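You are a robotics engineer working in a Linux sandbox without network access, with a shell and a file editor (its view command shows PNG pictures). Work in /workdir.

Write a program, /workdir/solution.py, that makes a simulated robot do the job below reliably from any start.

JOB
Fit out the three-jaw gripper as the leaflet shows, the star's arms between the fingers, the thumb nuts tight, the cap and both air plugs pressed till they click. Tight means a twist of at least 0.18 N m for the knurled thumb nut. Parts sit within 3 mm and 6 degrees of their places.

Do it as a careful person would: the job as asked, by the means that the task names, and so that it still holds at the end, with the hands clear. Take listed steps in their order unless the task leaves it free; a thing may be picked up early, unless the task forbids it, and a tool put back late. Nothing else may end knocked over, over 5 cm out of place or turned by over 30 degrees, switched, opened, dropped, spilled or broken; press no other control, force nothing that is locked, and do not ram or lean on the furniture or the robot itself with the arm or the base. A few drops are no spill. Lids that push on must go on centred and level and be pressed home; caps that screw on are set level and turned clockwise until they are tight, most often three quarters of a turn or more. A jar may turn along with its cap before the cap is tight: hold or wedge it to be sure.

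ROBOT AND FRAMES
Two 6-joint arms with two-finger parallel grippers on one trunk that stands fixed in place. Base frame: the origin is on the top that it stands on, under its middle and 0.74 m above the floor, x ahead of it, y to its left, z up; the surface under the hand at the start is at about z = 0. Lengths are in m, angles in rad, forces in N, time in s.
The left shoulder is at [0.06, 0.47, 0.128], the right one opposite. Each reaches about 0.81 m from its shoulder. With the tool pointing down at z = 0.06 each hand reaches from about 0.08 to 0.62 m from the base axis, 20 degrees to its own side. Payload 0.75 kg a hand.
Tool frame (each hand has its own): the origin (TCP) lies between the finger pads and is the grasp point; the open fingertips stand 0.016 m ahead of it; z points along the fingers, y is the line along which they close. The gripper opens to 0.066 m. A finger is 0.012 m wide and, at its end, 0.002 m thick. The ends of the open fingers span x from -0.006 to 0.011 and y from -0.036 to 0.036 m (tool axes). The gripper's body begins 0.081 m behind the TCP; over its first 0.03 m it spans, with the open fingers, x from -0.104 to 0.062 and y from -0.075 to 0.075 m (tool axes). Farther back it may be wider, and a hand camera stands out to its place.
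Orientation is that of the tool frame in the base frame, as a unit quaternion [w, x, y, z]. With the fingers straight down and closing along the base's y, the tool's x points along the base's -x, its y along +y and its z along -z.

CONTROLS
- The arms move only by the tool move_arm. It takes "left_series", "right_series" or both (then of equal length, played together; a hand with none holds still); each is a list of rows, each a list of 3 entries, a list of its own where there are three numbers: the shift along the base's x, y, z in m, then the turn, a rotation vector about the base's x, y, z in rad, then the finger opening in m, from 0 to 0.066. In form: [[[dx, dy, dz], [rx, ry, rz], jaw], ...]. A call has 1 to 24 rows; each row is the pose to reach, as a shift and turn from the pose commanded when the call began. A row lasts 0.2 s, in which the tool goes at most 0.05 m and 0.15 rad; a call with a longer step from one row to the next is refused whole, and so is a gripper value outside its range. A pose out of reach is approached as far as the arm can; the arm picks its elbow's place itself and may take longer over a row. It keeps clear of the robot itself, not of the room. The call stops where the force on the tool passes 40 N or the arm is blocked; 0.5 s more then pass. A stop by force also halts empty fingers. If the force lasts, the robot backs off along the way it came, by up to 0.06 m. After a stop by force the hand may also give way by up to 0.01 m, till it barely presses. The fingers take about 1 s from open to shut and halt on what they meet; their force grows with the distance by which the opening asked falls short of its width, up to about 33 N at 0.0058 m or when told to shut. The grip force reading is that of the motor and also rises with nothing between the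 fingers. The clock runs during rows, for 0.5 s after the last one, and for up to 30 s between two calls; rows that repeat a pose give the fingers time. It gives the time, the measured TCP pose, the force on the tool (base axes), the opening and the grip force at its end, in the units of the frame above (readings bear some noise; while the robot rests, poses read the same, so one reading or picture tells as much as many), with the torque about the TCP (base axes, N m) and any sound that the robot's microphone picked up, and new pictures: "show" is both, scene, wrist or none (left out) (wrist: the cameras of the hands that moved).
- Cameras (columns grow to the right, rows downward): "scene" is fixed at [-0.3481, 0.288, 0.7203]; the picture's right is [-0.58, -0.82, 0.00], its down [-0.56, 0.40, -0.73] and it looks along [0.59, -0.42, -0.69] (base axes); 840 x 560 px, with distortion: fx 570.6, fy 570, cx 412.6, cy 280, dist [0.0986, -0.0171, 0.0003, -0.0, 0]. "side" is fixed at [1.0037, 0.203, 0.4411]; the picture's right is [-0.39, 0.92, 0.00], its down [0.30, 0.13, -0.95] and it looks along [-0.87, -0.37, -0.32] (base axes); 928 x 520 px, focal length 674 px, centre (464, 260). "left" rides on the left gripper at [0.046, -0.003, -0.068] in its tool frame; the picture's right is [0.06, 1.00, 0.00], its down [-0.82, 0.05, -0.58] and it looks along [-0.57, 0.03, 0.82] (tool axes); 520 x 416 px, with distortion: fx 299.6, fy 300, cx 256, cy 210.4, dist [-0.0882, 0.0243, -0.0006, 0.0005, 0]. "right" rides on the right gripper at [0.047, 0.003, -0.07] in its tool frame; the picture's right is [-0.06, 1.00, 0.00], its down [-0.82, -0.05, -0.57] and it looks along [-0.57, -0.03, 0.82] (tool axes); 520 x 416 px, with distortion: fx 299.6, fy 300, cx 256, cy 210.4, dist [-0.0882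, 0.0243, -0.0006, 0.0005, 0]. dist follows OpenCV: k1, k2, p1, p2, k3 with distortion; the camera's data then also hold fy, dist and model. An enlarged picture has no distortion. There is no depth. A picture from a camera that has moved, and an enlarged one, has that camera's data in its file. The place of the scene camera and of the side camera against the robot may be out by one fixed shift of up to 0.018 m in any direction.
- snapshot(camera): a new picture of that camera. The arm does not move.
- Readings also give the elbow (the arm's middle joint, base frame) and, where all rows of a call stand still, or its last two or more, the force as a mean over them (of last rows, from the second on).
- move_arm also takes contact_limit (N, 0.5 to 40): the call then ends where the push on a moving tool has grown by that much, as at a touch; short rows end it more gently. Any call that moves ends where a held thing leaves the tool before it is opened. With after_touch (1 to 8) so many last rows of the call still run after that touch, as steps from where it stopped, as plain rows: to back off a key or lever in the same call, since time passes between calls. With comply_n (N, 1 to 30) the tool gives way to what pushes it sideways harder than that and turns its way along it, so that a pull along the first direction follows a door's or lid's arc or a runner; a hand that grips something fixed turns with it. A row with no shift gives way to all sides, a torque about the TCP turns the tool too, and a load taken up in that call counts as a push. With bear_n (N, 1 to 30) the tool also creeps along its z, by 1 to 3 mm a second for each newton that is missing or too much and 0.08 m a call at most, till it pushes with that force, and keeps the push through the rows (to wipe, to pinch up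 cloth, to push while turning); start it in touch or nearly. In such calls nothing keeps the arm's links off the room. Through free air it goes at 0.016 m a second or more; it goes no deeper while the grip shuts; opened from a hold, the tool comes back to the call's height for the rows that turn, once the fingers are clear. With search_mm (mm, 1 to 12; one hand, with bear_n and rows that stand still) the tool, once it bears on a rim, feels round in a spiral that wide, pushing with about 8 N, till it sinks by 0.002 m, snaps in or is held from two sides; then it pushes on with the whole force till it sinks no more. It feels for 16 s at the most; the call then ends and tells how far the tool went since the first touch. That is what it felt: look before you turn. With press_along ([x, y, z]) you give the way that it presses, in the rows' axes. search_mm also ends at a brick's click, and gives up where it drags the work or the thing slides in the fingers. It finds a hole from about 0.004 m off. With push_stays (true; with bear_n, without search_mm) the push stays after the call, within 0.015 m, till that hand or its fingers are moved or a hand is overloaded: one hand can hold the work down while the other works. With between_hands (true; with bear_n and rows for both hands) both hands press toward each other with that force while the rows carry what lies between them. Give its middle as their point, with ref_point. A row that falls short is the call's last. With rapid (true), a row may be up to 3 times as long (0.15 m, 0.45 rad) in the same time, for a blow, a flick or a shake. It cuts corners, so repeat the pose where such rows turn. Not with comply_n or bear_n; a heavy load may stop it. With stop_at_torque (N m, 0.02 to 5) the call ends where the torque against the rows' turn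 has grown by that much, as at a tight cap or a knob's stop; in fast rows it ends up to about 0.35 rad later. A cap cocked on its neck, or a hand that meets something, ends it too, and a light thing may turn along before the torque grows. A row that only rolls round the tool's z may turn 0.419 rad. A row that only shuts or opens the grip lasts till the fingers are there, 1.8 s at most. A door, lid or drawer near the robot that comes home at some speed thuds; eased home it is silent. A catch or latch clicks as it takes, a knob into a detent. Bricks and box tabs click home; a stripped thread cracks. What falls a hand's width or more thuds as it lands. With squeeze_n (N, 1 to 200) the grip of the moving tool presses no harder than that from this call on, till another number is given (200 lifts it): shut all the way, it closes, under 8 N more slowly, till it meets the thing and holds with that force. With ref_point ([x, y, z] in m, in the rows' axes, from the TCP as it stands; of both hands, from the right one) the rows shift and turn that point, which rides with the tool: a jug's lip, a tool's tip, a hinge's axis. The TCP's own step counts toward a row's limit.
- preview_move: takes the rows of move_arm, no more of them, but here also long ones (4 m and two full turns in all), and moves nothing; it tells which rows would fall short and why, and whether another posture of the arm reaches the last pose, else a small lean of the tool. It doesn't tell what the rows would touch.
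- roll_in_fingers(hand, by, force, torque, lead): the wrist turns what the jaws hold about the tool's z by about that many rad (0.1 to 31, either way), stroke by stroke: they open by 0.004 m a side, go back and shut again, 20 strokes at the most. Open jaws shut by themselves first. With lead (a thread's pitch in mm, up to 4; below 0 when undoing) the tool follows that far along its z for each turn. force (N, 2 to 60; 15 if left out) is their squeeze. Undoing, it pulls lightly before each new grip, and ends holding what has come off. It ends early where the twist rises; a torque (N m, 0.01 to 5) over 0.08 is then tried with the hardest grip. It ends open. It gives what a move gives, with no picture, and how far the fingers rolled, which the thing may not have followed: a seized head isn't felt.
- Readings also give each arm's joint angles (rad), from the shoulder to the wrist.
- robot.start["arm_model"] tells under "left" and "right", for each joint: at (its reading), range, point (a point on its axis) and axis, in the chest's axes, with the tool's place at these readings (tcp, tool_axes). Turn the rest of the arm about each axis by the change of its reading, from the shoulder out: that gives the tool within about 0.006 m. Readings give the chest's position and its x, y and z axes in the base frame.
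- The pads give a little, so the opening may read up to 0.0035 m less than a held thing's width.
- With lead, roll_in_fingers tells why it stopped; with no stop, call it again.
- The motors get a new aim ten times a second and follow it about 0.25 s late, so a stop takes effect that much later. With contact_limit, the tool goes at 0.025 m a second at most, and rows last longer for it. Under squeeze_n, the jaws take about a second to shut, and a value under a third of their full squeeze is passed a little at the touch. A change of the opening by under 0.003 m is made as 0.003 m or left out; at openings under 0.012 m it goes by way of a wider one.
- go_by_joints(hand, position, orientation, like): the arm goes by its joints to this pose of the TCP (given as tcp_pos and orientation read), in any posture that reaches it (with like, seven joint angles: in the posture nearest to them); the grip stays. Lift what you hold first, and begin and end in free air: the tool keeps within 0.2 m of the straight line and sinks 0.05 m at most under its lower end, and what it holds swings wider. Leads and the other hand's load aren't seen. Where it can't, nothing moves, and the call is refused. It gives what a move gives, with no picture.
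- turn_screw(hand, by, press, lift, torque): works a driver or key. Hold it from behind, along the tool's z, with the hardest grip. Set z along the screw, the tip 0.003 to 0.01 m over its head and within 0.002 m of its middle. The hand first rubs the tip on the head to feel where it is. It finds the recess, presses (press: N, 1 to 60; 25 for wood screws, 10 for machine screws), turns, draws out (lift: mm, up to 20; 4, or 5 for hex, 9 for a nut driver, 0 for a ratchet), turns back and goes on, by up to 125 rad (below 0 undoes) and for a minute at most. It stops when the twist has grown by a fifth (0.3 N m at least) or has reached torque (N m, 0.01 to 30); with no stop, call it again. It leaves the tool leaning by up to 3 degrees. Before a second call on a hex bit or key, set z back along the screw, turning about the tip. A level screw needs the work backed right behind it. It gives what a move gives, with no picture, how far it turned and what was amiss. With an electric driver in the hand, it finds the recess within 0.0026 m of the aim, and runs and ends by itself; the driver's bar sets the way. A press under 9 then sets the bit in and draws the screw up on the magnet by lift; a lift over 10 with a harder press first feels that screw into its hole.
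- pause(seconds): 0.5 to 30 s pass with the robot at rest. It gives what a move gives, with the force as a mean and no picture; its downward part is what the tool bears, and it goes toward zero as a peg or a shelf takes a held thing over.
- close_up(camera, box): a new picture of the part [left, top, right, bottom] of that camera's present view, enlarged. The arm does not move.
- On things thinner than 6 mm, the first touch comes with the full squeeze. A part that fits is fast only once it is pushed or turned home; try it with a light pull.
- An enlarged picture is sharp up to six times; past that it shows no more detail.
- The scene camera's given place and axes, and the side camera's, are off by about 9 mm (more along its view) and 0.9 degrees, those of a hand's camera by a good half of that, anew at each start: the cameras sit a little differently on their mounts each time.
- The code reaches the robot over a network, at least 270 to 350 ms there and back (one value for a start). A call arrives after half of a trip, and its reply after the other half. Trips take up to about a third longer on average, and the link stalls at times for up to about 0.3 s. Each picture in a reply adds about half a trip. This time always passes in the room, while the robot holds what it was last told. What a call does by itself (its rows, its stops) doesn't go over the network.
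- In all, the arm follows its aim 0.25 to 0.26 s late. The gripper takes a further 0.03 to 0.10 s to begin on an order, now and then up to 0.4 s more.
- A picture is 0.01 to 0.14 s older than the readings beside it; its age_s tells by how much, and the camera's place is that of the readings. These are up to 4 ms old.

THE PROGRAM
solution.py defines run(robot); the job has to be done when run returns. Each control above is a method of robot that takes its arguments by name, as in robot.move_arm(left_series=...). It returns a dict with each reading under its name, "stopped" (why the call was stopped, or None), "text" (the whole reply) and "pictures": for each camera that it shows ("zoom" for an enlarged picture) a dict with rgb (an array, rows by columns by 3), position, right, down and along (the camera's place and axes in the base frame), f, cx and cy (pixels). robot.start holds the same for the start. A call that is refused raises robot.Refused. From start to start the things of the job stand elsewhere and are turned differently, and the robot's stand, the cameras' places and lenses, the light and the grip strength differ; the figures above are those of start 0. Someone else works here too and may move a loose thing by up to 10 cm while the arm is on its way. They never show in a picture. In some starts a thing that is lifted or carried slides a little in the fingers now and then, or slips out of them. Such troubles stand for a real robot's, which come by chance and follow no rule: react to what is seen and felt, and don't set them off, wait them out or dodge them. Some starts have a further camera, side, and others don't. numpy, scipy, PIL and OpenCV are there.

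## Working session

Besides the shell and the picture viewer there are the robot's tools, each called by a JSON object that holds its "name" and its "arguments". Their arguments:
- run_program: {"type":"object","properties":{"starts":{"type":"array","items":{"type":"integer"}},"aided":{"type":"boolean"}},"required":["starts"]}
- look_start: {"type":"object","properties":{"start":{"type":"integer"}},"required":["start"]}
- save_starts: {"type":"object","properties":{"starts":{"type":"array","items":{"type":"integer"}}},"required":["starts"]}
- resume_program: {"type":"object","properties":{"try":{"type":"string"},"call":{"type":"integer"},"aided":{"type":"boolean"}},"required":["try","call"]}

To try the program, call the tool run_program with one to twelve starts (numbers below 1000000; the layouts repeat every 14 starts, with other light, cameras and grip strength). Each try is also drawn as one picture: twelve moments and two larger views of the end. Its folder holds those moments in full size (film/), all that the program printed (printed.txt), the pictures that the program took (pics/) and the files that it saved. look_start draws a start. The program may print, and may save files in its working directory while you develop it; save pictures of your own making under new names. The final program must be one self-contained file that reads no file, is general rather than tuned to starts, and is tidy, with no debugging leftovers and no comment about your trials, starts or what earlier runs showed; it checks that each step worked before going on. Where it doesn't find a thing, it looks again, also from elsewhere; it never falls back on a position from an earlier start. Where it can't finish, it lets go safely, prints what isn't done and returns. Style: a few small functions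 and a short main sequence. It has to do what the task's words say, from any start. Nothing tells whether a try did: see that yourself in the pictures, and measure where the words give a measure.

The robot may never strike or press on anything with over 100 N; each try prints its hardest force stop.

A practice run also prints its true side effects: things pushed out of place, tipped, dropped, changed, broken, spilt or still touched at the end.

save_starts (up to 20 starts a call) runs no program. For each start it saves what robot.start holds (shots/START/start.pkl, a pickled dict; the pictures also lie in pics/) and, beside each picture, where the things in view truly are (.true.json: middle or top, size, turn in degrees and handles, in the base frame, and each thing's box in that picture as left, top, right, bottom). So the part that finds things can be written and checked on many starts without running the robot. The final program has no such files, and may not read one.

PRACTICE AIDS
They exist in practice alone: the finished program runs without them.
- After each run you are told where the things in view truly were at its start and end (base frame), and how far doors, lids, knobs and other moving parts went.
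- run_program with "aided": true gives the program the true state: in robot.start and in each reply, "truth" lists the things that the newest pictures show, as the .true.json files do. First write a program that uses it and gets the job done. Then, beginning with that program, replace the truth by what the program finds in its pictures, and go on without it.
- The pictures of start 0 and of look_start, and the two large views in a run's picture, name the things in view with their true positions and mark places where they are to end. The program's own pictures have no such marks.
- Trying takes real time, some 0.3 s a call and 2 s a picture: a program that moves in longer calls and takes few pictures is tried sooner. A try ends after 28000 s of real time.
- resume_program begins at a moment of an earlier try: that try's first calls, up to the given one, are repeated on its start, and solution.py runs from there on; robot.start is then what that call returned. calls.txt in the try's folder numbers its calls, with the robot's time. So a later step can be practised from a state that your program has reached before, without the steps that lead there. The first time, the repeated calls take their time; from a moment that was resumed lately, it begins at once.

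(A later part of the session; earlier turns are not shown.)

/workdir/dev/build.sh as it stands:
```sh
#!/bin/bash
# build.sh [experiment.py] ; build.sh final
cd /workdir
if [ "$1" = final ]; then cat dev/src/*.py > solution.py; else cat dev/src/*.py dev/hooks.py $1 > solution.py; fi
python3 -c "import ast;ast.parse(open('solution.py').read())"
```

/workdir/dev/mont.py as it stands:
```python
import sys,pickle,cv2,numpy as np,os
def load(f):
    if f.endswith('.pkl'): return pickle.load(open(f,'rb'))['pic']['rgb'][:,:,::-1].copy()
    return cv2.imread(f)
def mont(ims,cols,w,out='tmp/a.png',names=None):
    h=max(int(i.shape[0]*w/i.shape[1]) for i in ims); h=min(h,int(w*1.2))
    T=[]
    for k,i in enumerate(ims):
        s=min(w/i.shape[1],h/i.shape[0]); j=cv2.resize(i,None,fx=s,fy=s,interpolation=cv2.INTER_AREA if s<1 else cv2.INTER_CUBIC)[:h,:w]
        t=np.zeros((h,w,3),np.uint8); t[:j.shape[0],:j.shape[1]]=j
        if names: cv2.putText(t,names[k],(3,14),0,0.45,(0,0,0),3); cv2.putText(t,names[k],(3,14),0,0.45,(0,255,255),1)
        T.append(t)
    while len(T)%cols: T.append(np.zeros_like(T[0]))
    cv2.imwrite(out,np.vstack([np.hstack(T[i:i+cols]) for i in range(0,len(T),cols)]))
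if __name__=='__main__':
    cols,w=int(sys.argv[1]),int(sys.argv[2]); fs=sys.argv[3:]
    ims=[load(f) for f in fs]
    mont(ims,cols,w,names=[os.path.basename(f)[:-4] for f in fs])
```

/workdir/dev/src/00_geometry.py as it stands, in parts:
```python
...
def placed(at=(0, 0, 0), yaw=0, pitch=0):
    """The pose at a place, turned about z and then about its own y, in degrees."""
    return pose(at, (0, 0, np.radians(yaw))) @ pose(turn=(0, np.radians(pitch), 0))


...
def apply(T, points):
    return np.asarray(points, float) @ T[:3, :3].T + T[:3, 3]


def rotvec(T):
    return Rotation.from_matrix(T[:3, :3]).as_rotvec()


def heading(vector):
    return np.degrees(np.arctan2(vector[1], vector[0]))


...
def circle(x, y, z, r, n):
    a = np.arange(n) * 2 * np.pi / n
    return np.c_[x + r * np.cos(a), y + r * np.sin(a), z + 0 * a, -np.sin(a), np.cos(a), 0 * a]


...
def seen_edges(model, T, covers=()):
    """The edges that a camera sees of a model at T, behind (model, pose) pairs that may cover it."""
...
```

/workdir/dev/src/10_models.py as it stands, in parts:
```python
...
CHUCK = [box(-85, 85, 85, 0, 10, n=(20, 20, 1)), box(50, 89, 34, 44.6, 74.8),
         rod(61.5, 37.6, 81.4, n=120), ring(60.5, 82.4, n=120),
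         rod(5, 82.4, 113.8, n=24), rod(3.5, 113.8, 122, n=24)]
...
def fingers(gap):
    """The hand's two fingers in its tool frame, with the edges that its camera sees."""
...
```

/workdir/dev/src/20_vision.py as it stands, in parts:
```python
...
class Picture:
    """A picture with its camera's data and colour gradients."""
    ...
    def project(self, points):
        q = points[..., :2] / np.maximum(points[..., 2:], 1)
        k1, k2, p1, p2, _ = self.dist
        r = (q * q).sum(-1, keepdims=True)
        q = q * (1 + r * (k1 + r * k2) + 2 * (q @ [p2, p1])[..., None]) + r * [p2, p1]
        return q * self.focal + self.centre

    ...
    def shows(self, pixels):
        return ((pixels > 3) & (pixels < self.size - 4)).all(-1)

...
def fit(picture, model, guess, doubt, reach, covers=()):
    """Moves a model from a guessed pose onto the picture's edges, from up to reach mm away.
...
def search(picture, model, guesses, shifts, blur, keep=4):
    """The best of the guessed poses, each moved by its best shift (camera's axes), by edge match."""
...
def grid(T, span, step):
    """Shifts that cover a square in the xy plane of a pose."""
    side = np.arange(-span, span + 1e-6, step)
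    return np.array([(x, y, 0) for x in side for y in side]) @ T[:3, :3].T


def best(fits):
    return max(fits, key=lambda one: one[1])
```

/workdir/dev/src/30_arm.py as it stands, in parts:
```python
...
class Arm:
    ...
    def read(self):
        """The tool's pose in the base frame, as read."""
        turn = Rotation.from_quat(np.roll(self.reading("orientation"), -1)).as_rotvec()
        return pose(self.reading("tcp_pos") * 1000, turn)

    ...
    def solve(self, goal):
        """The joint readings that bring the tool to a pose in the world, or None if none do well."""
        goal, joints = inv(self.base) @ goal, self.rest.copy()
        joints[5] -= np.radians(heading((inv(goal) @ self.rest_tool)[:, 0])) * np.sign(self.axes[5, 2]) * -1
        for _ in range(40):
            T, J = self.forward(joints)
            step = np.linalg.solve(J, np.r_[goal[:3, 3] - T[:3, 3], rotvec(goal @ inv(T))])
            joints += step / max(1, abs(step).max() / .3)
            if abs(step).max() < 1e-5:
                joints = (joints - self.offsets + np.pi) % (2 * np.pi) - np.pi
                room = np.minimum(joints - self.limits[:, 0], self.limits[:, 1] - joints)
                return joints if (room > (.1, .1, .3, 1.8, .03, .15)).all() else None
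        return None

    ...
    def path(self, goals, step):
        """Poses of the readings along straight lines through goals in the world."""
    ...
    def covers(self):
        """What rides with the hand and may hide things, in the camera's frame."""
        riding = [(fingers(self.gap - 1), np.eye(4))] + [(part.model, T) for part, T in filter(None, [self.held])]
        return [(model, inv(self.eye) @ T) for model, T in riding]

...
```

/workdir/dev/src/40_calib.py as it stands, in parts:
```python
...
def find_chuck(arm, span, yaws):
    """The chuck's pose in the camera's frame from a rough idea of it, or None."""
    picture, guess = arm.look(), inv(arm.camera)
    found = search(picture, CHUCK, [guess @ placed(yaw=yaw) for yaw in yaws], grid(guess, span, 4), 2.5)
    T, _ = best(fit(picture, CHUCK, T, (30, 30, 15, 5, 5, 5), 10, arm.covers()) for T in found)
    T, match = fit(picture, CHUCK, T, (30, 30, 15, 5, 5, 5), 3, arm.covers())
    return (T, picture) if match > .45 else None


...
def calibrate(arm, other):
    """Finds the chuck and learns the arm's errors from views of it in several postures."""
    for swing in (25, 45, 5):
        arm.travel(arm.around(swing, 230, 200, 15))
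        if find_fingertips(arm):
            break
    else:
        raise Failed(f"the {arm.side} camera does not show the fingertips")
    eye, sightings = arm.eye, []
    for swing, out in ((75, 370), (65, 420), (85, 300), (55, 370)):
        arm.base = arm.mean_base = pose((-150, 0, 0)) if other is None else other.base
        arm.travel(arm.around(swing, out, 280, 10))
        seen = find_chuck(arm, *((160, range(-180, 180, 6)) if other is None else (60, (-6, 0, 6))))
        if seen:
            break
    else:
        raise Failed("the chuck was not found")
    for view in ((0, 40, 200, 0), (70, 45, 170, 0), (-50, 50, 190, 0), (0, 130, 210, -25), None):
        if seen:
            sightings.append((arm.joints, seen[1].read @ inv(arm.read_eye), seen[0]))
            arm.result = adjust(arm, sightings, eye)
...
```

View /workdir/tmp/a.png

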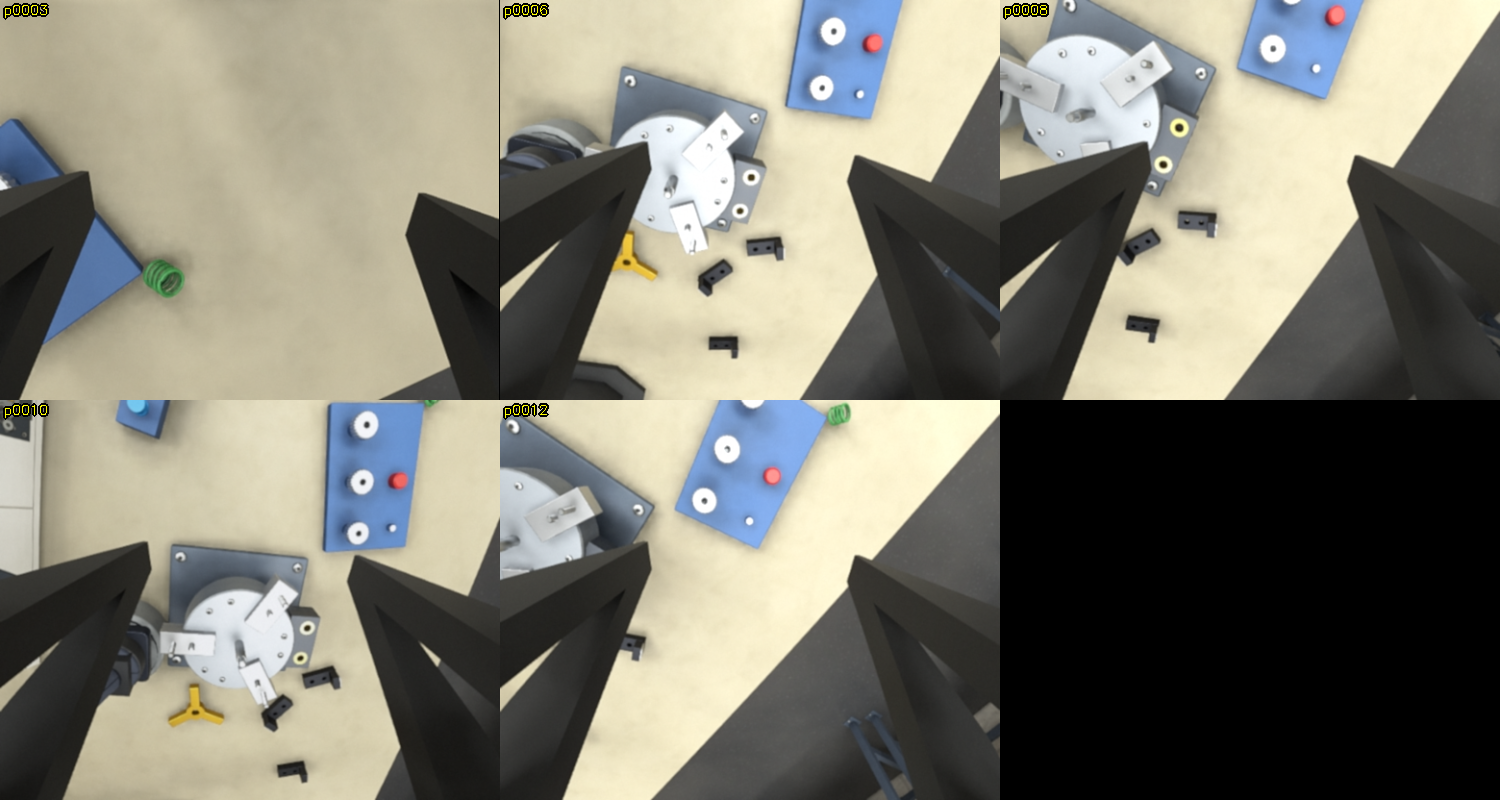

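```bash
cd /workdir && cat > dev/off.py <<'EOF'
"""offline helpers: from off import *"""
import glob,pickle,sys,os,time
sys.path.insert(0,'/workdir/dev')
for _f in sorted(glob.glob('/workdir/dev/src/*.py')): exec(compile(open(_f).read(),_f,'exec'),globals())
np.set_printoptions(precision=2,suppress=True,linewidth=200)
from mont import mont
def loadp(f):
    d=pickle.load(open(f,'rb')); d['P']=Picture(d['pic']); d['cam']=d['tool']@d['eye']; return d
def draw(P,items,s=2,covers=(),img=None):
    im=cv2.resize(P.rgb[:,:,::-1],None,fx=s,fy=s,interpolation=cv2.INTER_CUBIC) if img is None else img
    for k,(model,T) in enumerate(items):
        S=seen_edges(model,T,covers)
        if not len(S): continue
        at=P.project(apply(T,S[:,:3]))
        for u in at[P.shows(at)]: cv2.circle(im,(int(((u[0]+.5)*s-.5)*16),int(((u[1]+.5)*s-.5)*16)),14,[(255,0,255),(0,255,0),(0,128,255),(255,255,0)][k%4],-1,cv2.LINE_AA,4)
    return im
def fits(run):
    f=open(run+'/fits.pkl','rb'); o=[]
    while 1:
        try:o.append(pickle.load(f))
        except EOFError: return o
def cov(d): return [(fingers(d['gap']-1),inv(d['eye']))]
EOF
cat > dev/t7.py <<'EOF'
from off import *
ims=[]
for r in sorted(glob.glob('runs/007*')):
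    fs=sorted(glob.glob(r+'/p0*.pkl'))
    d=loadp(fs[-2]); P=d['P']; guess=inv(d['cam']); t=time.time()
    found=search(P,CHUCK,[guess@placed(yaw=y) for y in range(-180,180,6)],grid(guess,100,4),2.5); t1=time.time()-t
    F=[fit(P,CHUCK,T,(30,30,15,5,5,5),10,cov(d)) for T in found]
    T,m=best(F); T,m=fit(P,CHUCK,T,(30,30,15,5,5,5),3,cov(d))
    W=d['cam']@T
    print(r,[round(f[1],2) for f in F],round(m,2),W[:3,3],np.degrees(rotvec(W)),round(t1,1),round(time.time()-t,1))
    ims.append(draw(P,[(CHUCK,T)],covers=cov(d)))
mont(ims,2,800)
EOF
PYTHONPATH=dev python3 dev/t7.py; head -5 runs/007_start3/out.txt;  head -5 runs/007_start0/out.txt
```

```text
1    . r move  t5 [ 282.3 -172.3  252.1] tilt [-1.2 -1.3] F [6.1 9.1 4.5] gap 65.9 g0  
2    . r move  t10 [ 270.7 -372.4  236.8] tilt [-0.8  0.9] F [7.6 4.3 2.7] gap 65.9 g0  
3    . r move  t11 [ 270.5 -372.6  236.7] tilt [-0.9  0.9] F [6.6 4.4 3.3] gap 65.9 g0  
4    . l move  t14 [269.5 372.9 200.1] tilt [-14.    6.4] F [ 7.9 -3.2  2.8] gap 65.9 g0  
6    . l move  t20 [  9.8 126.1 275.2] tilt [-3.2  9. ] F [-2.2  9.2 -7.5] gap 65.9 g0  
1    . r move  t5 [ 281.2 -323.7  242.2] tilt [-1.   0.3] F [5.8 5.6 5.8] gap 66.0 g0  
2    . r move  t7 [ 269.3 -373.7  232.1] tilt [-1.   0.7] F [7.4 4.1 4.7] gap 66.0 g0  
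3    . l move  t12 [273.3 269.8 227.7] tilt [-8.6  6.1] F [ 6.3 -6.2  4.4] gap 66.0 g0  
4    . l move  t15 [268.8 372.3 203.7] tilt [-14.6   5.6] F [ 8.4 -4.4  3.1] gap 66.0 g0  
6    . l move  t20 [ 11.  128.6 277.7] tilt [-3.   9.1] F [-3.7 10.7 -6.9] gap 66.0 g0  Traceback (most recent call last):
  File "/workdir/dev/t7.py", line 1, in <module>
    from off import *
  File "/workdir/dev/off.py", line 4, in <module>
    for _f in sorted(glob.glob('/workdir/dev/src/*.py')): exec(compile(open(_f).read(),_f,'exec'),globals())
                                                          ~~~~^^^^^^^^^^^^^^^^^^^^^^^^^^^^^^^^^^^^^^^^^^^^^^
  File "/workdir/dev/src/00_geometry.py", line 7, in <module>
    import cv2
ModuleNotFoundError: No module named 'cv2'
```

View /workdir/tmp/a.png

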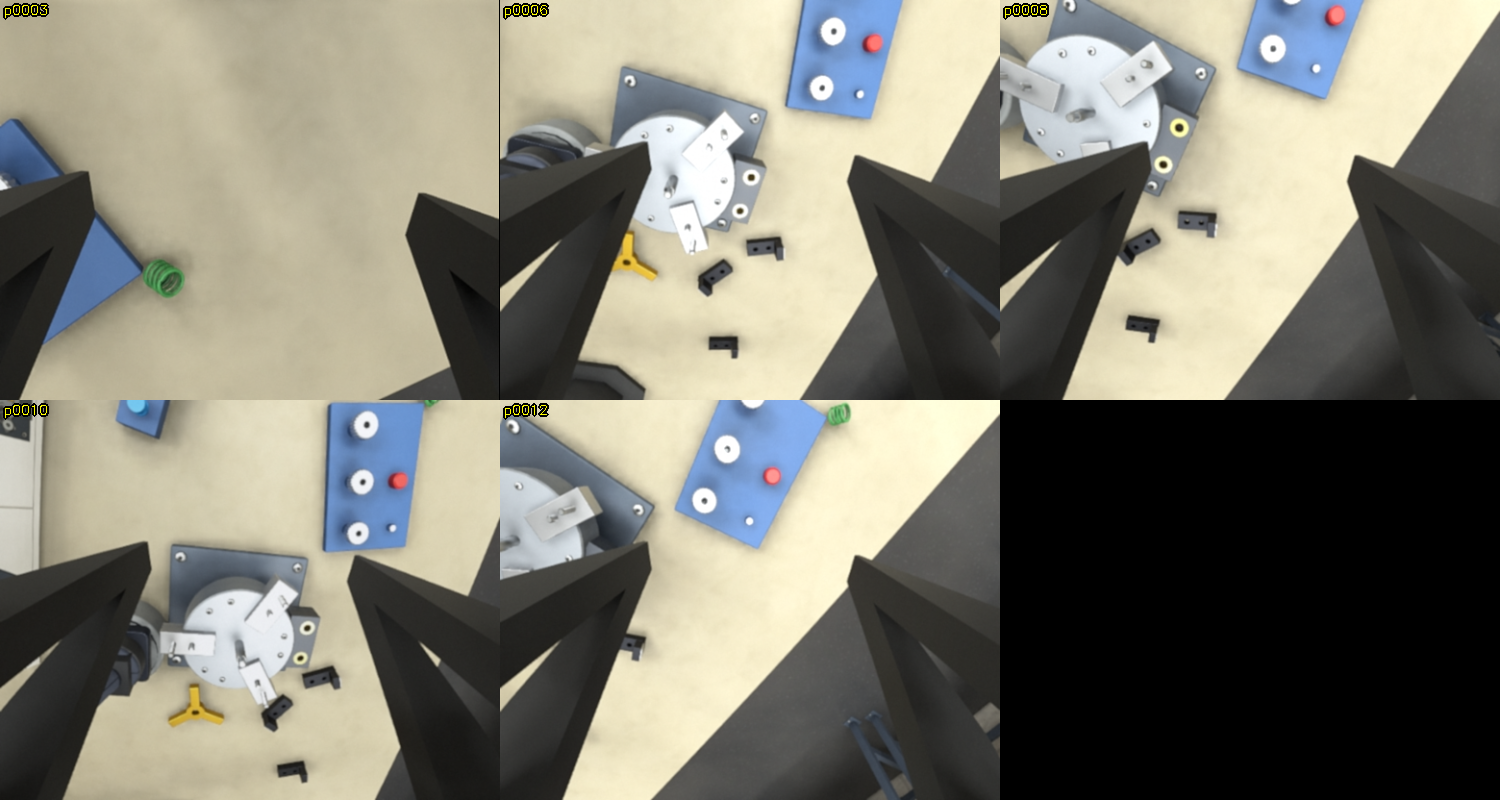

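```bash
cd /workdir; python3 dev/t7.py
```

```text
runs/007_start0 [np.float64(0.58), np.float64(0.58), np.float64(0.45), np.float64(0.45)] 0.58 [ 14.57 -31.93   0.25] [  0.14  -0.57 -44.46] 2.8 3.1
runs/007_start13 [np.float64(0.63), np.float64(0.47), np.float64(0.46), np.float64(0.63)] 0.63 [-23.36 -15.82  -0.82] [-0.76  0.38 -0.65] 2.8 3.1
runs/007_start3 [np.float64(0.51), np.float64(0.51), np.float64(0.37), np.float64(0.36)] 0.51 [-3.63  3.32 -8.82] [ 1.87 -1.54 -1.63] 2.9 3.2
runs/007_start4 [np.float64(0.62), np.float64(0.62), np.float64(0.47), np.float64(0.46)] 0.62 [-53.86  28.35   2.33] [-2.3   5.05  1.8 ] 2.9 3.2
```

View /workdir/tmp/a.png

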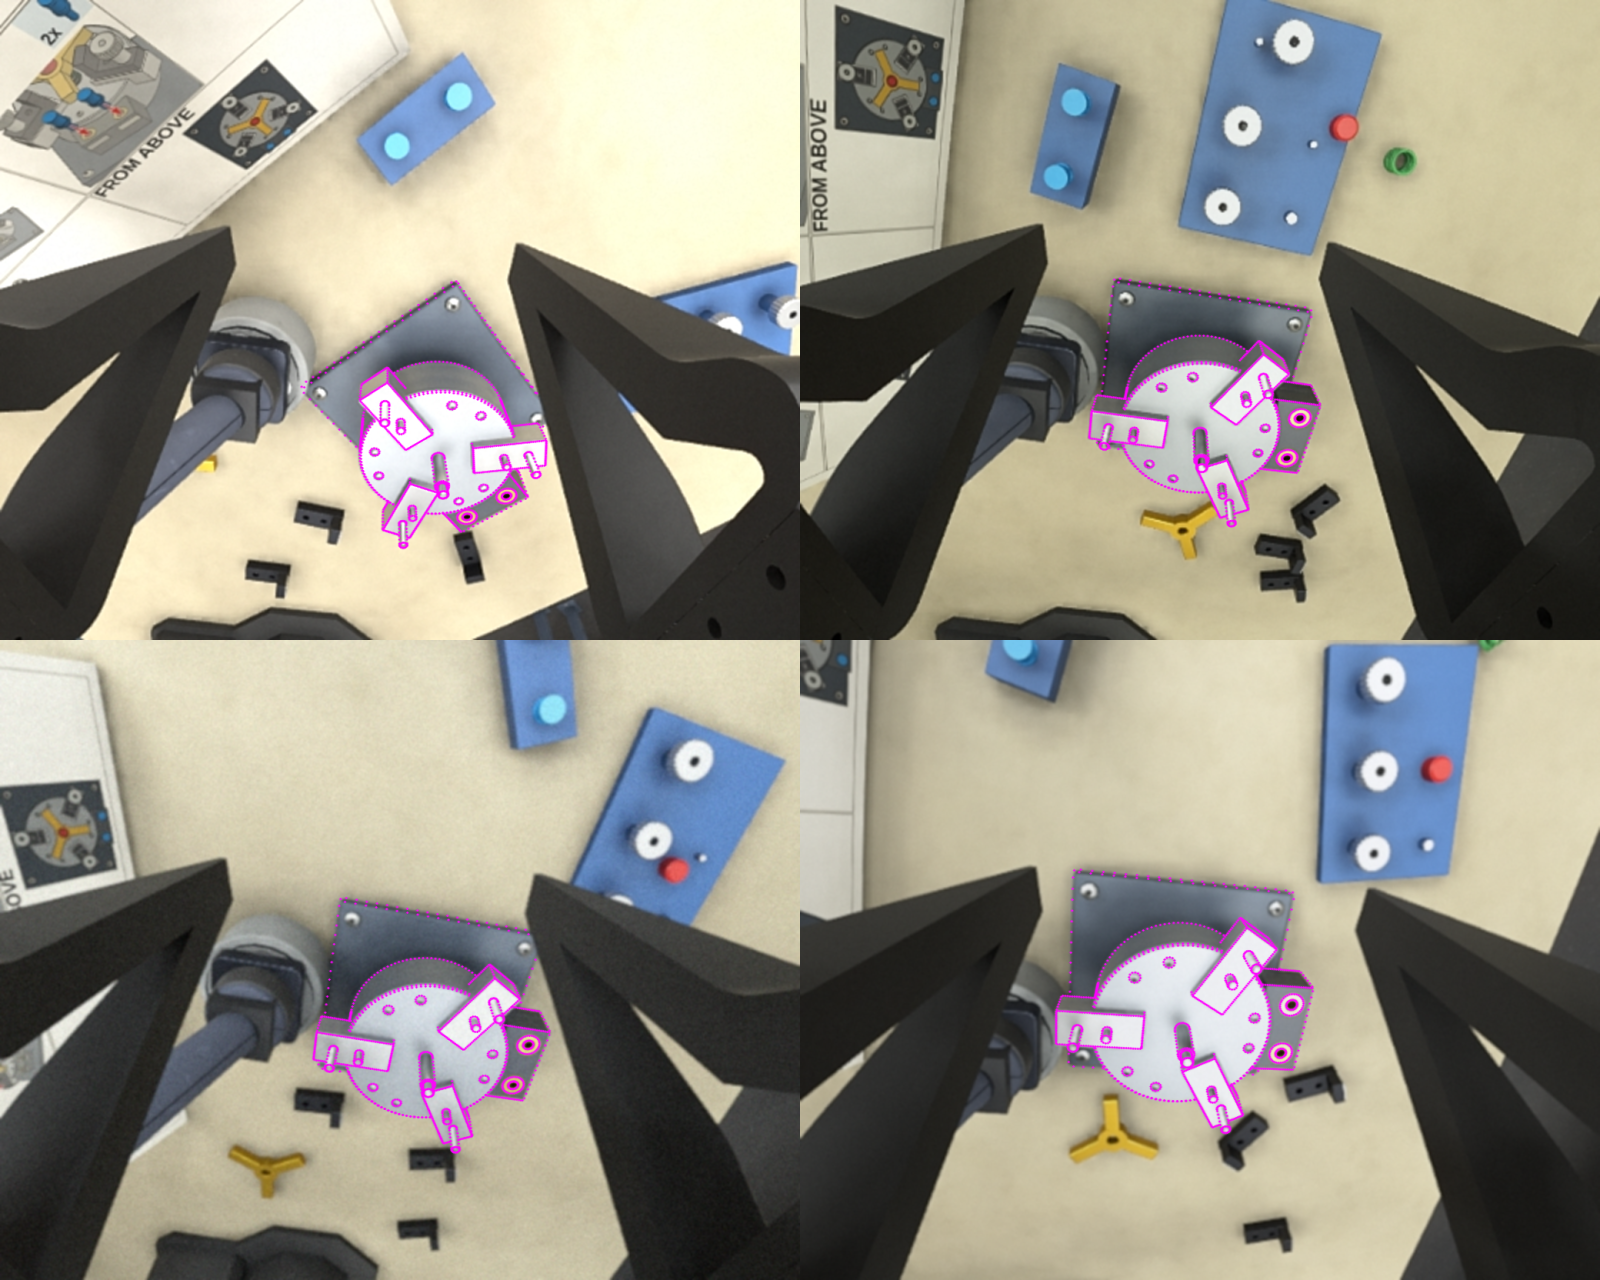

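```bash
cd /workdir && python3 - <<'EOF'
import re
p='dev/src/40_calib.py'; s=open(p).read()
s=s.replace("""    T, match = fit(picture, CHUCK, T, (30, 30, 15, 5, 5, 5), 3, arm.covers())
    return (T, picture) if match > .45 else None""","""    T, match = best(fit(picture, CHUCK, T @ placed(yaw=yaw), (30, 30, 15, 5, 5, 5), 3, arm.covers())
                    for yaw in (0, 120, 240))
    return (T, picture) if match > .4 else None""")
s=s.replace("((75, 370), (65, 420), (85, 300), (55, 370))","((85, 310), (70, 340), (75, 400), (55, 370))")
s=s.replace("(160, range(-180, 180, 6))","(120, range(-180, 180, 6))")
open(p,'w').write(s)
p='dev/src/30_arm.py'; s=open(p).read()
s=s.replace("joints[5] -= np.radians(heading((inv(goal) @ self.rest_tool)[:, 0])) * np.sign(self.axes[5, 2]) * -1","joints[5] += np.radians(heading((inv(goal) @ self.rest_tool)[:, 0])) * np.sign(self.axes[5, 2])")
open(p,'w').write(s)
EOF
dev/build.sh dev/e5.py
```

```text
(no output)
```

{"name": "run_program", "arguments": {"starts": [4,13,0], "aided": true}}

```text
start 4: the program ran to its end; ended at 210 s after 82 calls; force stops 0; side effects: none; picture: runs/008_start4/film.png
truly, at the start (base frame, m): green spring middle [0.327, 0.326, 0.013], turned -147.0 degrees; pusher star middle [0.101, -0.13, 0.006], turned 66.0 degrees; gripper finger middle [0.278, -0.057, 0.015], turned -160.0 degrees; gripper finger middle [0.221, -0.121, 0.015], turned 54.0 degrees; gripper finger middle [0.273, -0.265, 0.015], turned -169.0 degrees; red cap middle [0.306, 0.23, 0.019], turned -170.0 degrees; knurled thumb nut middle [0.261, 0.166, 0.027], turned -170.0 degrees; knurled thumb nut middle [0.251, 0.22, 0.027], turned -170.0 degrees; knurled thumb nut middle [0.242, 0.275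, 0.027], turned -170.0 degrees; blue air plug middle [0.018, 0.261, 0.027], turned 166.0 degrees; blue air plug middle [0.03, 0.309, 0.027], turned 166.0 degrees; parts board middle [0.279, 0.225, 0.01], turned 100.0 degrees; plug holder middle [0.024, 0.285, 0.013], turned 76.0 degrees
truly, at the end (base frame, m): green spring middle [0.327, 0.326, 0.013], turned -147.0 degrees; pusher star middle [0.101, -0.13, 0.006], turned 66.0 degrees; gripper finger middle [0.278, -0.057, 0.015], turned -160.0 degrees; gripper finger middle [0.221, -0.121, 0.015], turned 54.0 degrees; gripper finger middle [0.273, -0.265, 0.015], turned -169.0 degrees; red cap middle [0.306, 0.23, 0.019], turned -170.0 degrees; knurled thumb nut middle [0.261, 0.166, 0.027], turned -170.0 degrees; knurled thumb nut middle [0.251, 0.22, 0.027], turned -170.0 degrees; knurled thumb nut middle [0.242, 0.275, 0.027], turned -170.0 degrees; blue air plug middle [0.018, 0.261, 0.027], turned 166.0 degrees; blue air plug middle [0.03, 0.309, 0.027], turned 166.0 degrees; parts board middle [0.279, 0.225, 0.01], turned 100.0 degrees; plug holder middle [0.024, 0.285, 0.013], turned 76.0 degrees

start 13: the program ran to its end; ended at 214 s after 83 calls; force stops 0; side effects: none; picture: runs/008_start13/film.png
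truly, at the start (base frame, m): green spring middle [0.254, 0.206, 0.009], turned 92.0 degrees; pusher star middle [0.157, -0.19, 0.006], turned 140.0 degrees; gripper finger middle [0.287, -0.145, 0.015], turned 57.0 degrees; gripper finger middle [0.265, -0.213, 0.015], turned 175.0 degrees; gripper finger middle [0.283, -0.269, 0.015], turned -167.0 degrees; red cap middle [0.201, 0.22, 0.019], turned -97.0 degrees; knurled thumb nut middle [0.124, 0.153, 0.027], turned 177.0 degrees; knurled thumb nut middle [0.126, 0.208, 0.027], turned 177.0 degrees; knurled thumb nut middle [0.148, 0.263, 0.027], turned 141.0 degrees; blue air plug middle [0.007, 0.155, 0.027], turned 170.0 degrees; blue air plug middle [0.016, 0.204, 0.027], turned 170.0 degrees; parts board middle [0.154, 0.207, 0.01], turned 87.0 degrees
truly, at the end (base frame, m): green spring middle [0.254, 0.206, 0.009], turned 92.0 degrees; pusher star middle [0.157, -0.19, 0.006], turned 140.0 degrees; gripper finger middle [0.287, -0.145, 0.015], turned 57.0 degrees; gripper finger middle [0.265, -0.213, 0.015], turned 175.0 degrees; gripper finger middle [0.283, -0.269, 0.015], turned -167.0 degrees; red cap middle [0.201, 0.22, 0.019], turned -97.0 degrees; knurled thumb nut middle [0.124, 0.153, 0.027], turned 177.0 degrees; knurled thumb nut middle [0.126, 0.208, 0.027], turned 178.0 degrees; knurled thumb nut middle [0.148, 0.263, 0.027], turned 141.0 degrees; blue air plug middle [0.007, 0.155, 0.027], turned 170.0 degrees; blue air plug middle [0.016, 0.204, 0.027], turned 170.0 degrees; parts board middle [0.154, 0.207, 0.01], turned 87.0 degrees; plug holder middle [0.011, 0.18, 0.013], turned 80.0 degrees

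start 0: the program ran to its end; ended at 219 s after 84 calls; force stops 0; side effects: none; picture: runs/008_start0/film.png
truly, at the start (base frame, m): green spring middle [0.323, -0.043, 0.009], turned 29.0 degrees; pusher star middle [-0.08, -0.138, 0.006], turned 93.0 degrees; gripper finger middle [0.239, -0.225, 0.015], turned 115.0 degrees; gripper finger middle [0.067, -0.192, 0.015], turned 172.0 degrees; gripper finger middle [0.015, -0.294, 0.015], turned 179.0 degrees; red cap middle [0.405, 0.039, 0.019], turned 114.0 degrees; knurled thumb nut middle [0.332, 0.067, 0.027], turned 114.0 degrees; knurled thumb nut middle [0.382, 0.09, 0.027], turned 114.0 degrees; knurled thumb nut middle [0.432, 0.113, 0.027], turned 114.0 degrees; blue air plug middle [0.095, 0.187, 0.027], turned 136.0 degrees; blue air plug middle [0.129, 0.223, 0.027], turned 136.0 degrees; parts board middle [0.394, 0.065, 0.01], turned 24.0 degrees; plug holder middle [0.112, 0.205, 0.013], turned 46.0 degrees; leaflet middle [-0.122, 0.173, 0.133], turned 44.0 degrees
truly, at the end (base frame, m): green spring middle [0.323, -0.043, 0.009], turned 29.0 degrees; pusher star middle [-0.08, -0.138, 0.006], turned 93.0 degrees; gripper finger middle [0.239, -0.225, 0.015], turned 115.0 degrees; gripper finger middle [0.067, -0.192, 0.015], turned 172.0 degrees; gripper finger middle [0.015, -0.294, 0.015], turned 179.0 degrees; red cap middle [0.405, 0.039, 0.019], turned 115.0 degrees; knurled thumb nut middle [0.331, 0.067, 0.027], turned 115.0 degrees; knurled thumb nut middle [0.382, 0.09, 0.027], turned 117.0 degrees; knurled thumb nut middle [0.431, 0.113, 0.027], turned 115.0 degrees; blue air plug middle [0.095, 0.187, 0.027], turned 136.0 degrees; blue air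 plug middle [0.129, 0.223, 0.027], turned 136.0 degrees; plug holder middle [0.112, 0.205, 0.013], turned 46.0 degrees; parts board middle [0.393, 0.065, 0.01], turned 25.0 degrees
```

```bash
cd /workdir; grep -h CAL runs/008*/out.txt; cat > dev/t8.py <<'EOF'
from off import *
ims=[];names=[]
r=sys.argv[1]
F=fits(r); last={}
for n,name,g,T,m in F:
    if name=='chuck' and (n not in last or m>last[n][1]): last[n]=(T,m)
for n,(T,m) in last.items():
    d=loadp(f'{r}/p{n:04d}.pkl'); ims.append(draw(d['P'],[(CHUCK,T)],covers=cov(d))); W=d['cam']@T
    names.append(f'{n} {m:.2f} {apply(W,(0,0,90))-(0,0,90)} {np.degrees(rotvec(W))}')
mont(ims,4,480,names=names)
EOF
python3 dev/t8.py runs/008_start13; sed -n 1,200p runs/008_start0/out.txt | grep -A12 SURVEY | head -40
```

```text
17 CAL left [156.36 -32.17  -0.99] offs [ 0.    0.28  0.17  0.43  0.09 -0.69] mount [0.56 0.27 0.21] [-0.27 -0.63  0.05] res [ 3.7 -0.9 -2.  -0.  -2.3  0.3 -0.8 -0.3 -0.2  0.4  0.1  0.2 -0.2  0.1  0.9 -0.3  1.   0.2 -0.8  0.8  0.3 -0.3  0.5 -0.5 -0.1  0.3  0.5 -0.4  0.2 -0.1]
70 CAL right [159.4  -34.69   0.67] offs [ 0.    0.2  -0.05 -1.61  1.64  2.07] mount [-1.43  0.04  0.25] [-0.02 -0.25  0.16] res [ 0.1 -0.3  1.8 -0.1  0.9 -0.5  0.1  1.1 -1.8  1.5 -0.5 -0.5 -0.5  0.   0.9 -1.1  0.8  0.3  0.1  0.3 -0.3 -0.3  0.6  0.1  0.2 -1.1 -0.5 -0.7 -0.4  0.5]
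16 CAL left [132.42 -10.91  -0.63] offs [ 0.   -0.24  0.09 -0.15  0.45  0.91] mount [-0.05 -0.53 -0.02] [-0.28  0.04 -0.07] res [-0.1 -0.1 -1.5 -1.  -1.5  0.2  0.2  0.7  0.3  0.7  0.5 -0.6 -0.2  0.2 -0.3  0.4 -1.4  0.3  0.6 -0.6  0.4  0.5  0.8  0.1 -0.3 -0.1  1.  -0.6  0.1 -0. ]
61 CAL right [131.6   -8.08  -0.94] offs [ 0.   -0.22  0.12  0.64  0.25  1.69] mount [0.65 1.18 0.06] [-0.05  0.59  0.1 ] res [-0.4 -0.9  0.   1.8  0.5  0.4 -0.4  1.   2.1 -2.3  0.6  0.4  0.8 -0.9 -1.8 -0.3 -1.5 -0.3  0.5  1.9 -0.5 -0.5 -0.9 -0.2 -0.4 -0.6  0.4  0.7 -0.1 -0.3]
15 CAL left [141.91  48.25   0.23] offs [ 0.   -0.13  0.4  -6.04  1.73 -0.79] mount [-0.59 -0.43  0.07] [ 0.05 -0.15  0.06] res [ 0.  -0.1 -1.  -0.5 -2.4  0.4  0.2  0.5  0.3  0.8  0.8 -0.9 -0.4  0.2 -1.1  0.3 -0.4  0.   1.  -0.6  1.3  0.7  0.7  0.1 -0.7  0.   0.5 -1.4 -0.5  0.2]
67 CAL right [116.47  42.9   -0.07] offs [ 0.   -0.14 -0.01  2.7   2.56  0.  ] mount [0.76 0.02 0.11] [ 0.02 -0.41  0.  ] res [ 0.3  1.2 -2.3  2.7  0.1  0.   0.3  0.1  0.5 -1.2  0.4  0.4 -0.5 -0.2 -0.7 -0.7 -0.3 -0.1 -0.4 -0.8  0.8 -0.7 -0.1  0.3  0.3 -0.2  1.   0.7 -0.4 -0.6]
19 SURVEY
20    . l move  t60 [-248.2  222.5  318.3] tilt [ 1.1 -0.2] F [-0.3 -1.5  4.5] gap 66.0 g0  
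21 SURVEY
22    . l move  t64 [-239.1  317.   310.9] tilt [ 0.2 -0.1] F [-2.7  0.6 -0.5] gap 66.0 g0  
23 SURVEY
24    . l move  t69 [ 37.8 203.9 185.6] tilt [-0.7  0.1] F [-7.5 11.1 -5. ] gap 66.0 g0  
25    . l move  t71 [ 55.7 196.9 108.9] tilt [-0.2  0. ] F [ 2.  -2.4  3.5] gap 66.0 g0  
26    . l move  t72 [ 53.2 195.8  92.4] tilt [ 0.2 -0.1] F [ 2.4 -2.2  4.5] gap 66.0 g0  
27 PART nut [ 53.15 194.57  27.99]
28    . l move  t78 [ 34.1 186.   52.9] tilt [18.7 15.3] F [  5.3 -11.6  -3.2] gap 66.0 g0  
29    . l move  t79 [ 30.6 183.7  48.8] tilt [23. 15.] F [  5.6 -11.   -2.7] gap 66.0 g0  
30 PART nut [ 53.15 194.57  27.99]
31    . l move  t84 [ 89.4 207.5 173.9] tilt [18.1 12.7] F [-6.4 11.7 -5.4] gap 66.0 g0  
32    . l move  t89 [124.6 223.1 110.6] tilt [ 0.8 -1.6] F [-12.4  14.3  -4.1] gap 66.0 g0  
33    . l move  t90 [126.3 227.2  90.9] tilt [ 0.4 -0.6] F [ 2.4 -3.6  3.1] gap 66.0 g0  
34 PART cap [124.42 226.73  19.99]
35    . l move  t95 [107.8 220.7  44. ] tilt [15.5 16.3] F [  8.5 -13.5  -1.2] gap 66.0 g0  
--
72 SURVEY
73    . r move  t193 [ 173.9 -204.   313.6] tilt [-0.4  1. ] F [-2.  -0.7 -1.3] gap 66.0 g0  
74 SURVEY
75    . r move  t196 [ 269.4 -191.9  309.7] tilt [-0.1  0. ] F [-4.9 -2.1 -6.1] gap 66.0 g0  
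76 SURVEY
77    . r move  t201 [192.1 -76.6  98.6] tilt [-0.1  0.7] F [0.4 1.6 3.7] gap 66.0 g0  
78    . r move  t202 [191.2 -77.9  79.9] tilt [-0.1  0.2] F [1.  0.3 4. ] gap 66.0 g0  
79 PART finger [190.84 -78.32  14.33]
80    . r move  t208 [202.9 -92.1  49.9] tilt [-20.3  10.8] F [ 7.1  6.  -1.8] gap 66.0 g0  
81    . r move  t210 [206.5 -95.   45.7] tilt [-21.5  17.1] F [ 6.8  4.3 -3. ] gap 66.0 g0  
82 PART finger [190.84 -78.32  14.33]
83    . r move  t215 [ 239.4 -114.3  192.9] tilt [-15.4  12.5] F [ 0.9  2.5 -6.2] gap 66.0 g0  
84    . r move  t219 [ 315.3 -161.3  230.7] tilt [ 1.3 -0.3] F [-4.4 -2.4 -6. ] gap 66.0 g0  
```

View /workdir/tmp/a.png

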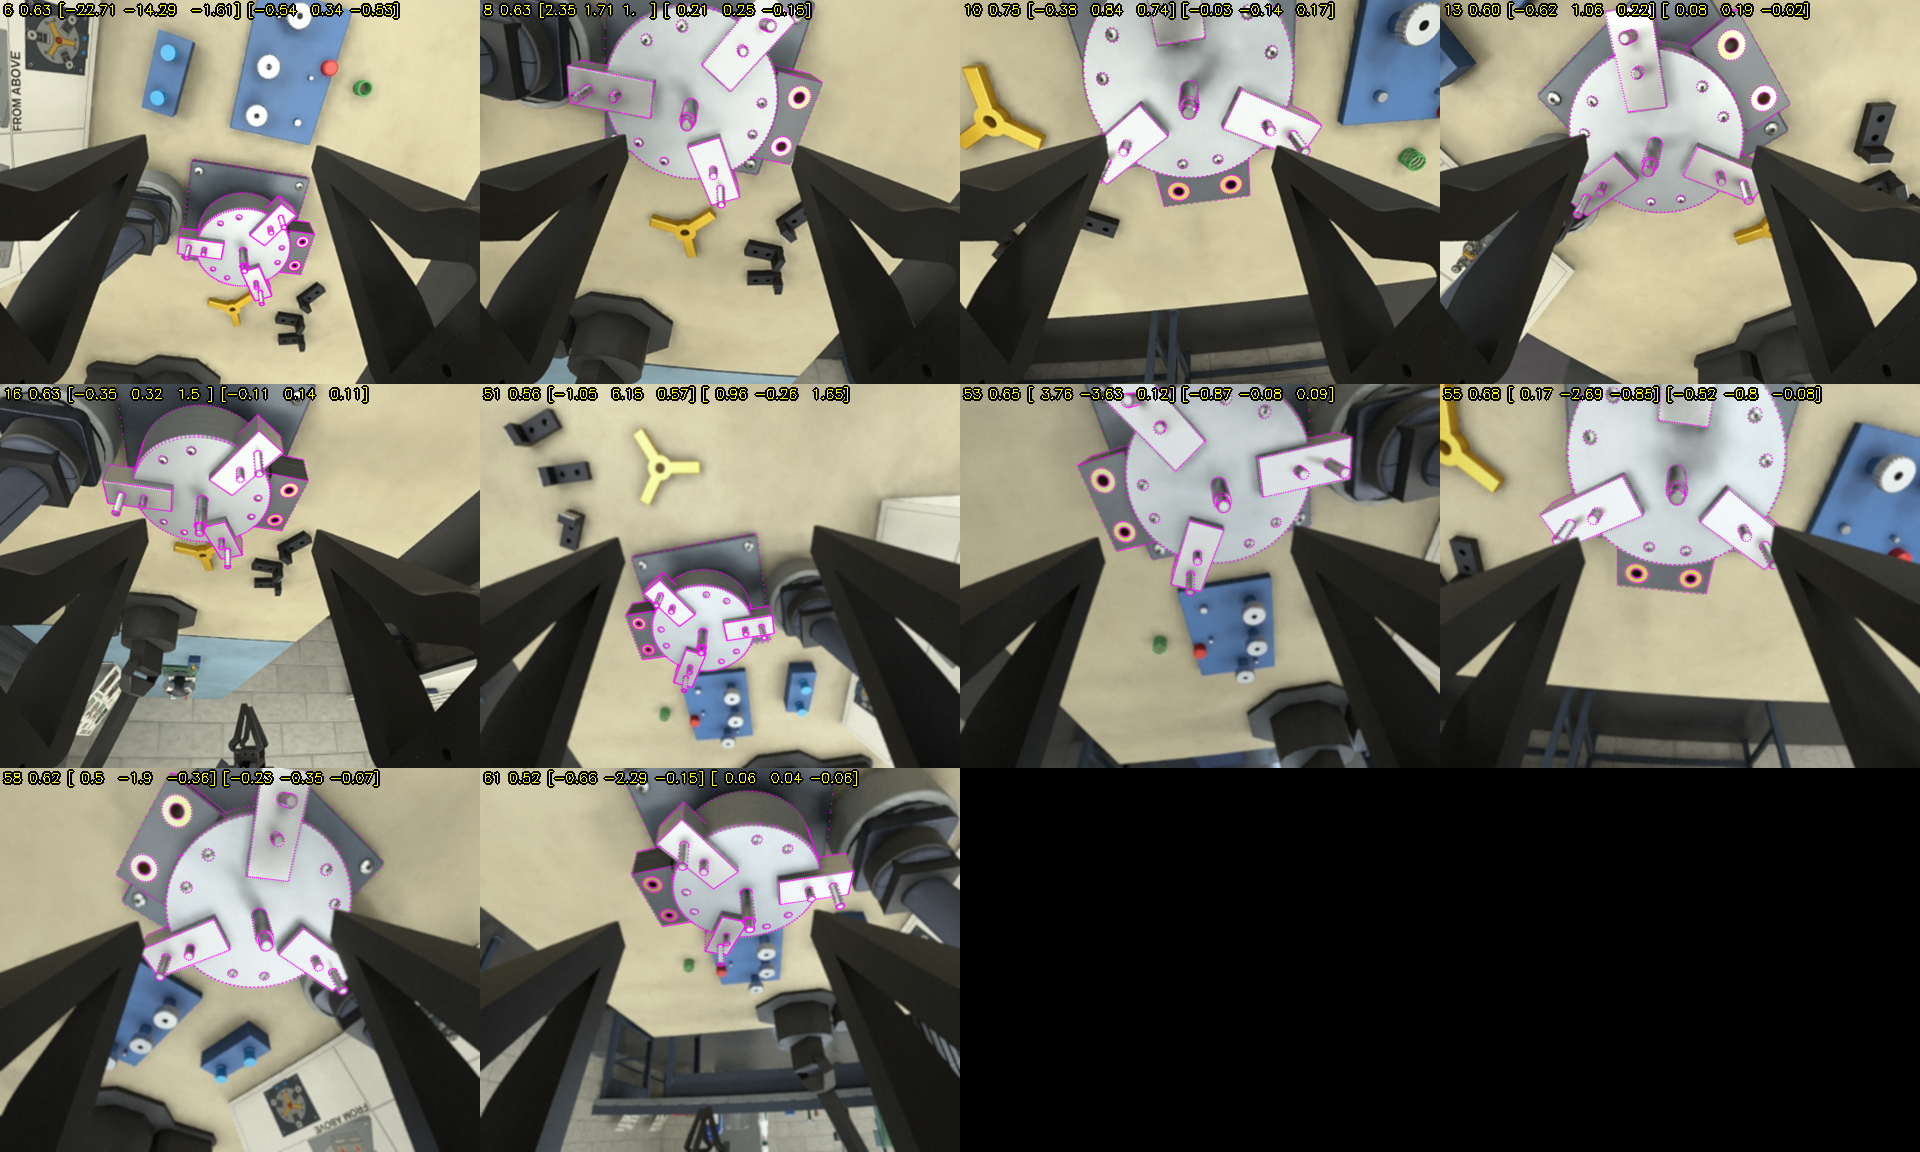

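```bash
cd /workdir && for r in 4 13; do for n in $(grep PART runs/008_start$r/out.txt | cut -d' ' -f1); do printf "runs/008_start$r/p%04d.pkl " $n; done; done > tmp/l.txt; python3 dev/mont.py 5 390 $(cat tmp/l.txt); cat dev/refine.py
```

```text
# joint refinement of model parameters over many pictures
def refine(make,G,data,fixed,reaches=(8,6,4,3),sig=[30,30,10,5,5,5],prior=2.,quiet=False):
    keys=[k for k in G if k not in fixed]; G=dict(G); G0=dict(G)
    for reach in reaches:
        m=make(G); ms=[make({**G,k:G[k]+0.01}) for k in keys]
        H=np.eye(len(keys))/prior**2; b=np.array([G0[k]-G[k] for k in keys])/prior**2; scs=[]
        for d in data:
            p=d['p']; T,sc,o=fit(p,m,d['T'],sig,reach=reach,ret=True,block=d.get('block')); d['T']=T; scs.append(sc)
            eye=inv(T)[:3,3]; E=outline(m,eye,o['idx'])
            at,st=p.peaks(*p.trace(T,E),int(reach)); e=np.where(st>0.2,at,1e3); j=abs(e).argmin(1); r=e[np.arange(len(e)),j]
            w=st[np.arange(len(e)),j]*np.exp(-.5*(r/(reach/3))**2)
            v=p.project(apply(T,E[:,:3])); n=o['n']
            Jp=np.stack([((p.project(apply(T@pose(x[:3],x[3:]),E[:,:3]))-v)*n).sum(1)/1e-4 for x in np.eye(6)*1e-4],1)
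            Jg=np.stack([((p.project(apply(T,outline(mm,eye,o['idx'])[:,:3]))-v)*n).sum(1)/0.01 for mm in ms],1)
            A=Jp.T*w@Jp+np.eye(6)*1e-3; B=Jp.T*w@Jg; K=np.linalg.solve(A,B).T
            H+=Jg.T*w@Jg-K@B; b+=Jg.T@(w*r)-K@(Jp.T@(w*r))
        dx=np.linalg.solve(H,b)
        for k,x in zip(keys,dx): G[k]+=x
        if not quiet: print(reach,np.mean(scs).round(3))
    print({k:round(float(v),2) for k,v in G.items()}); return G
```

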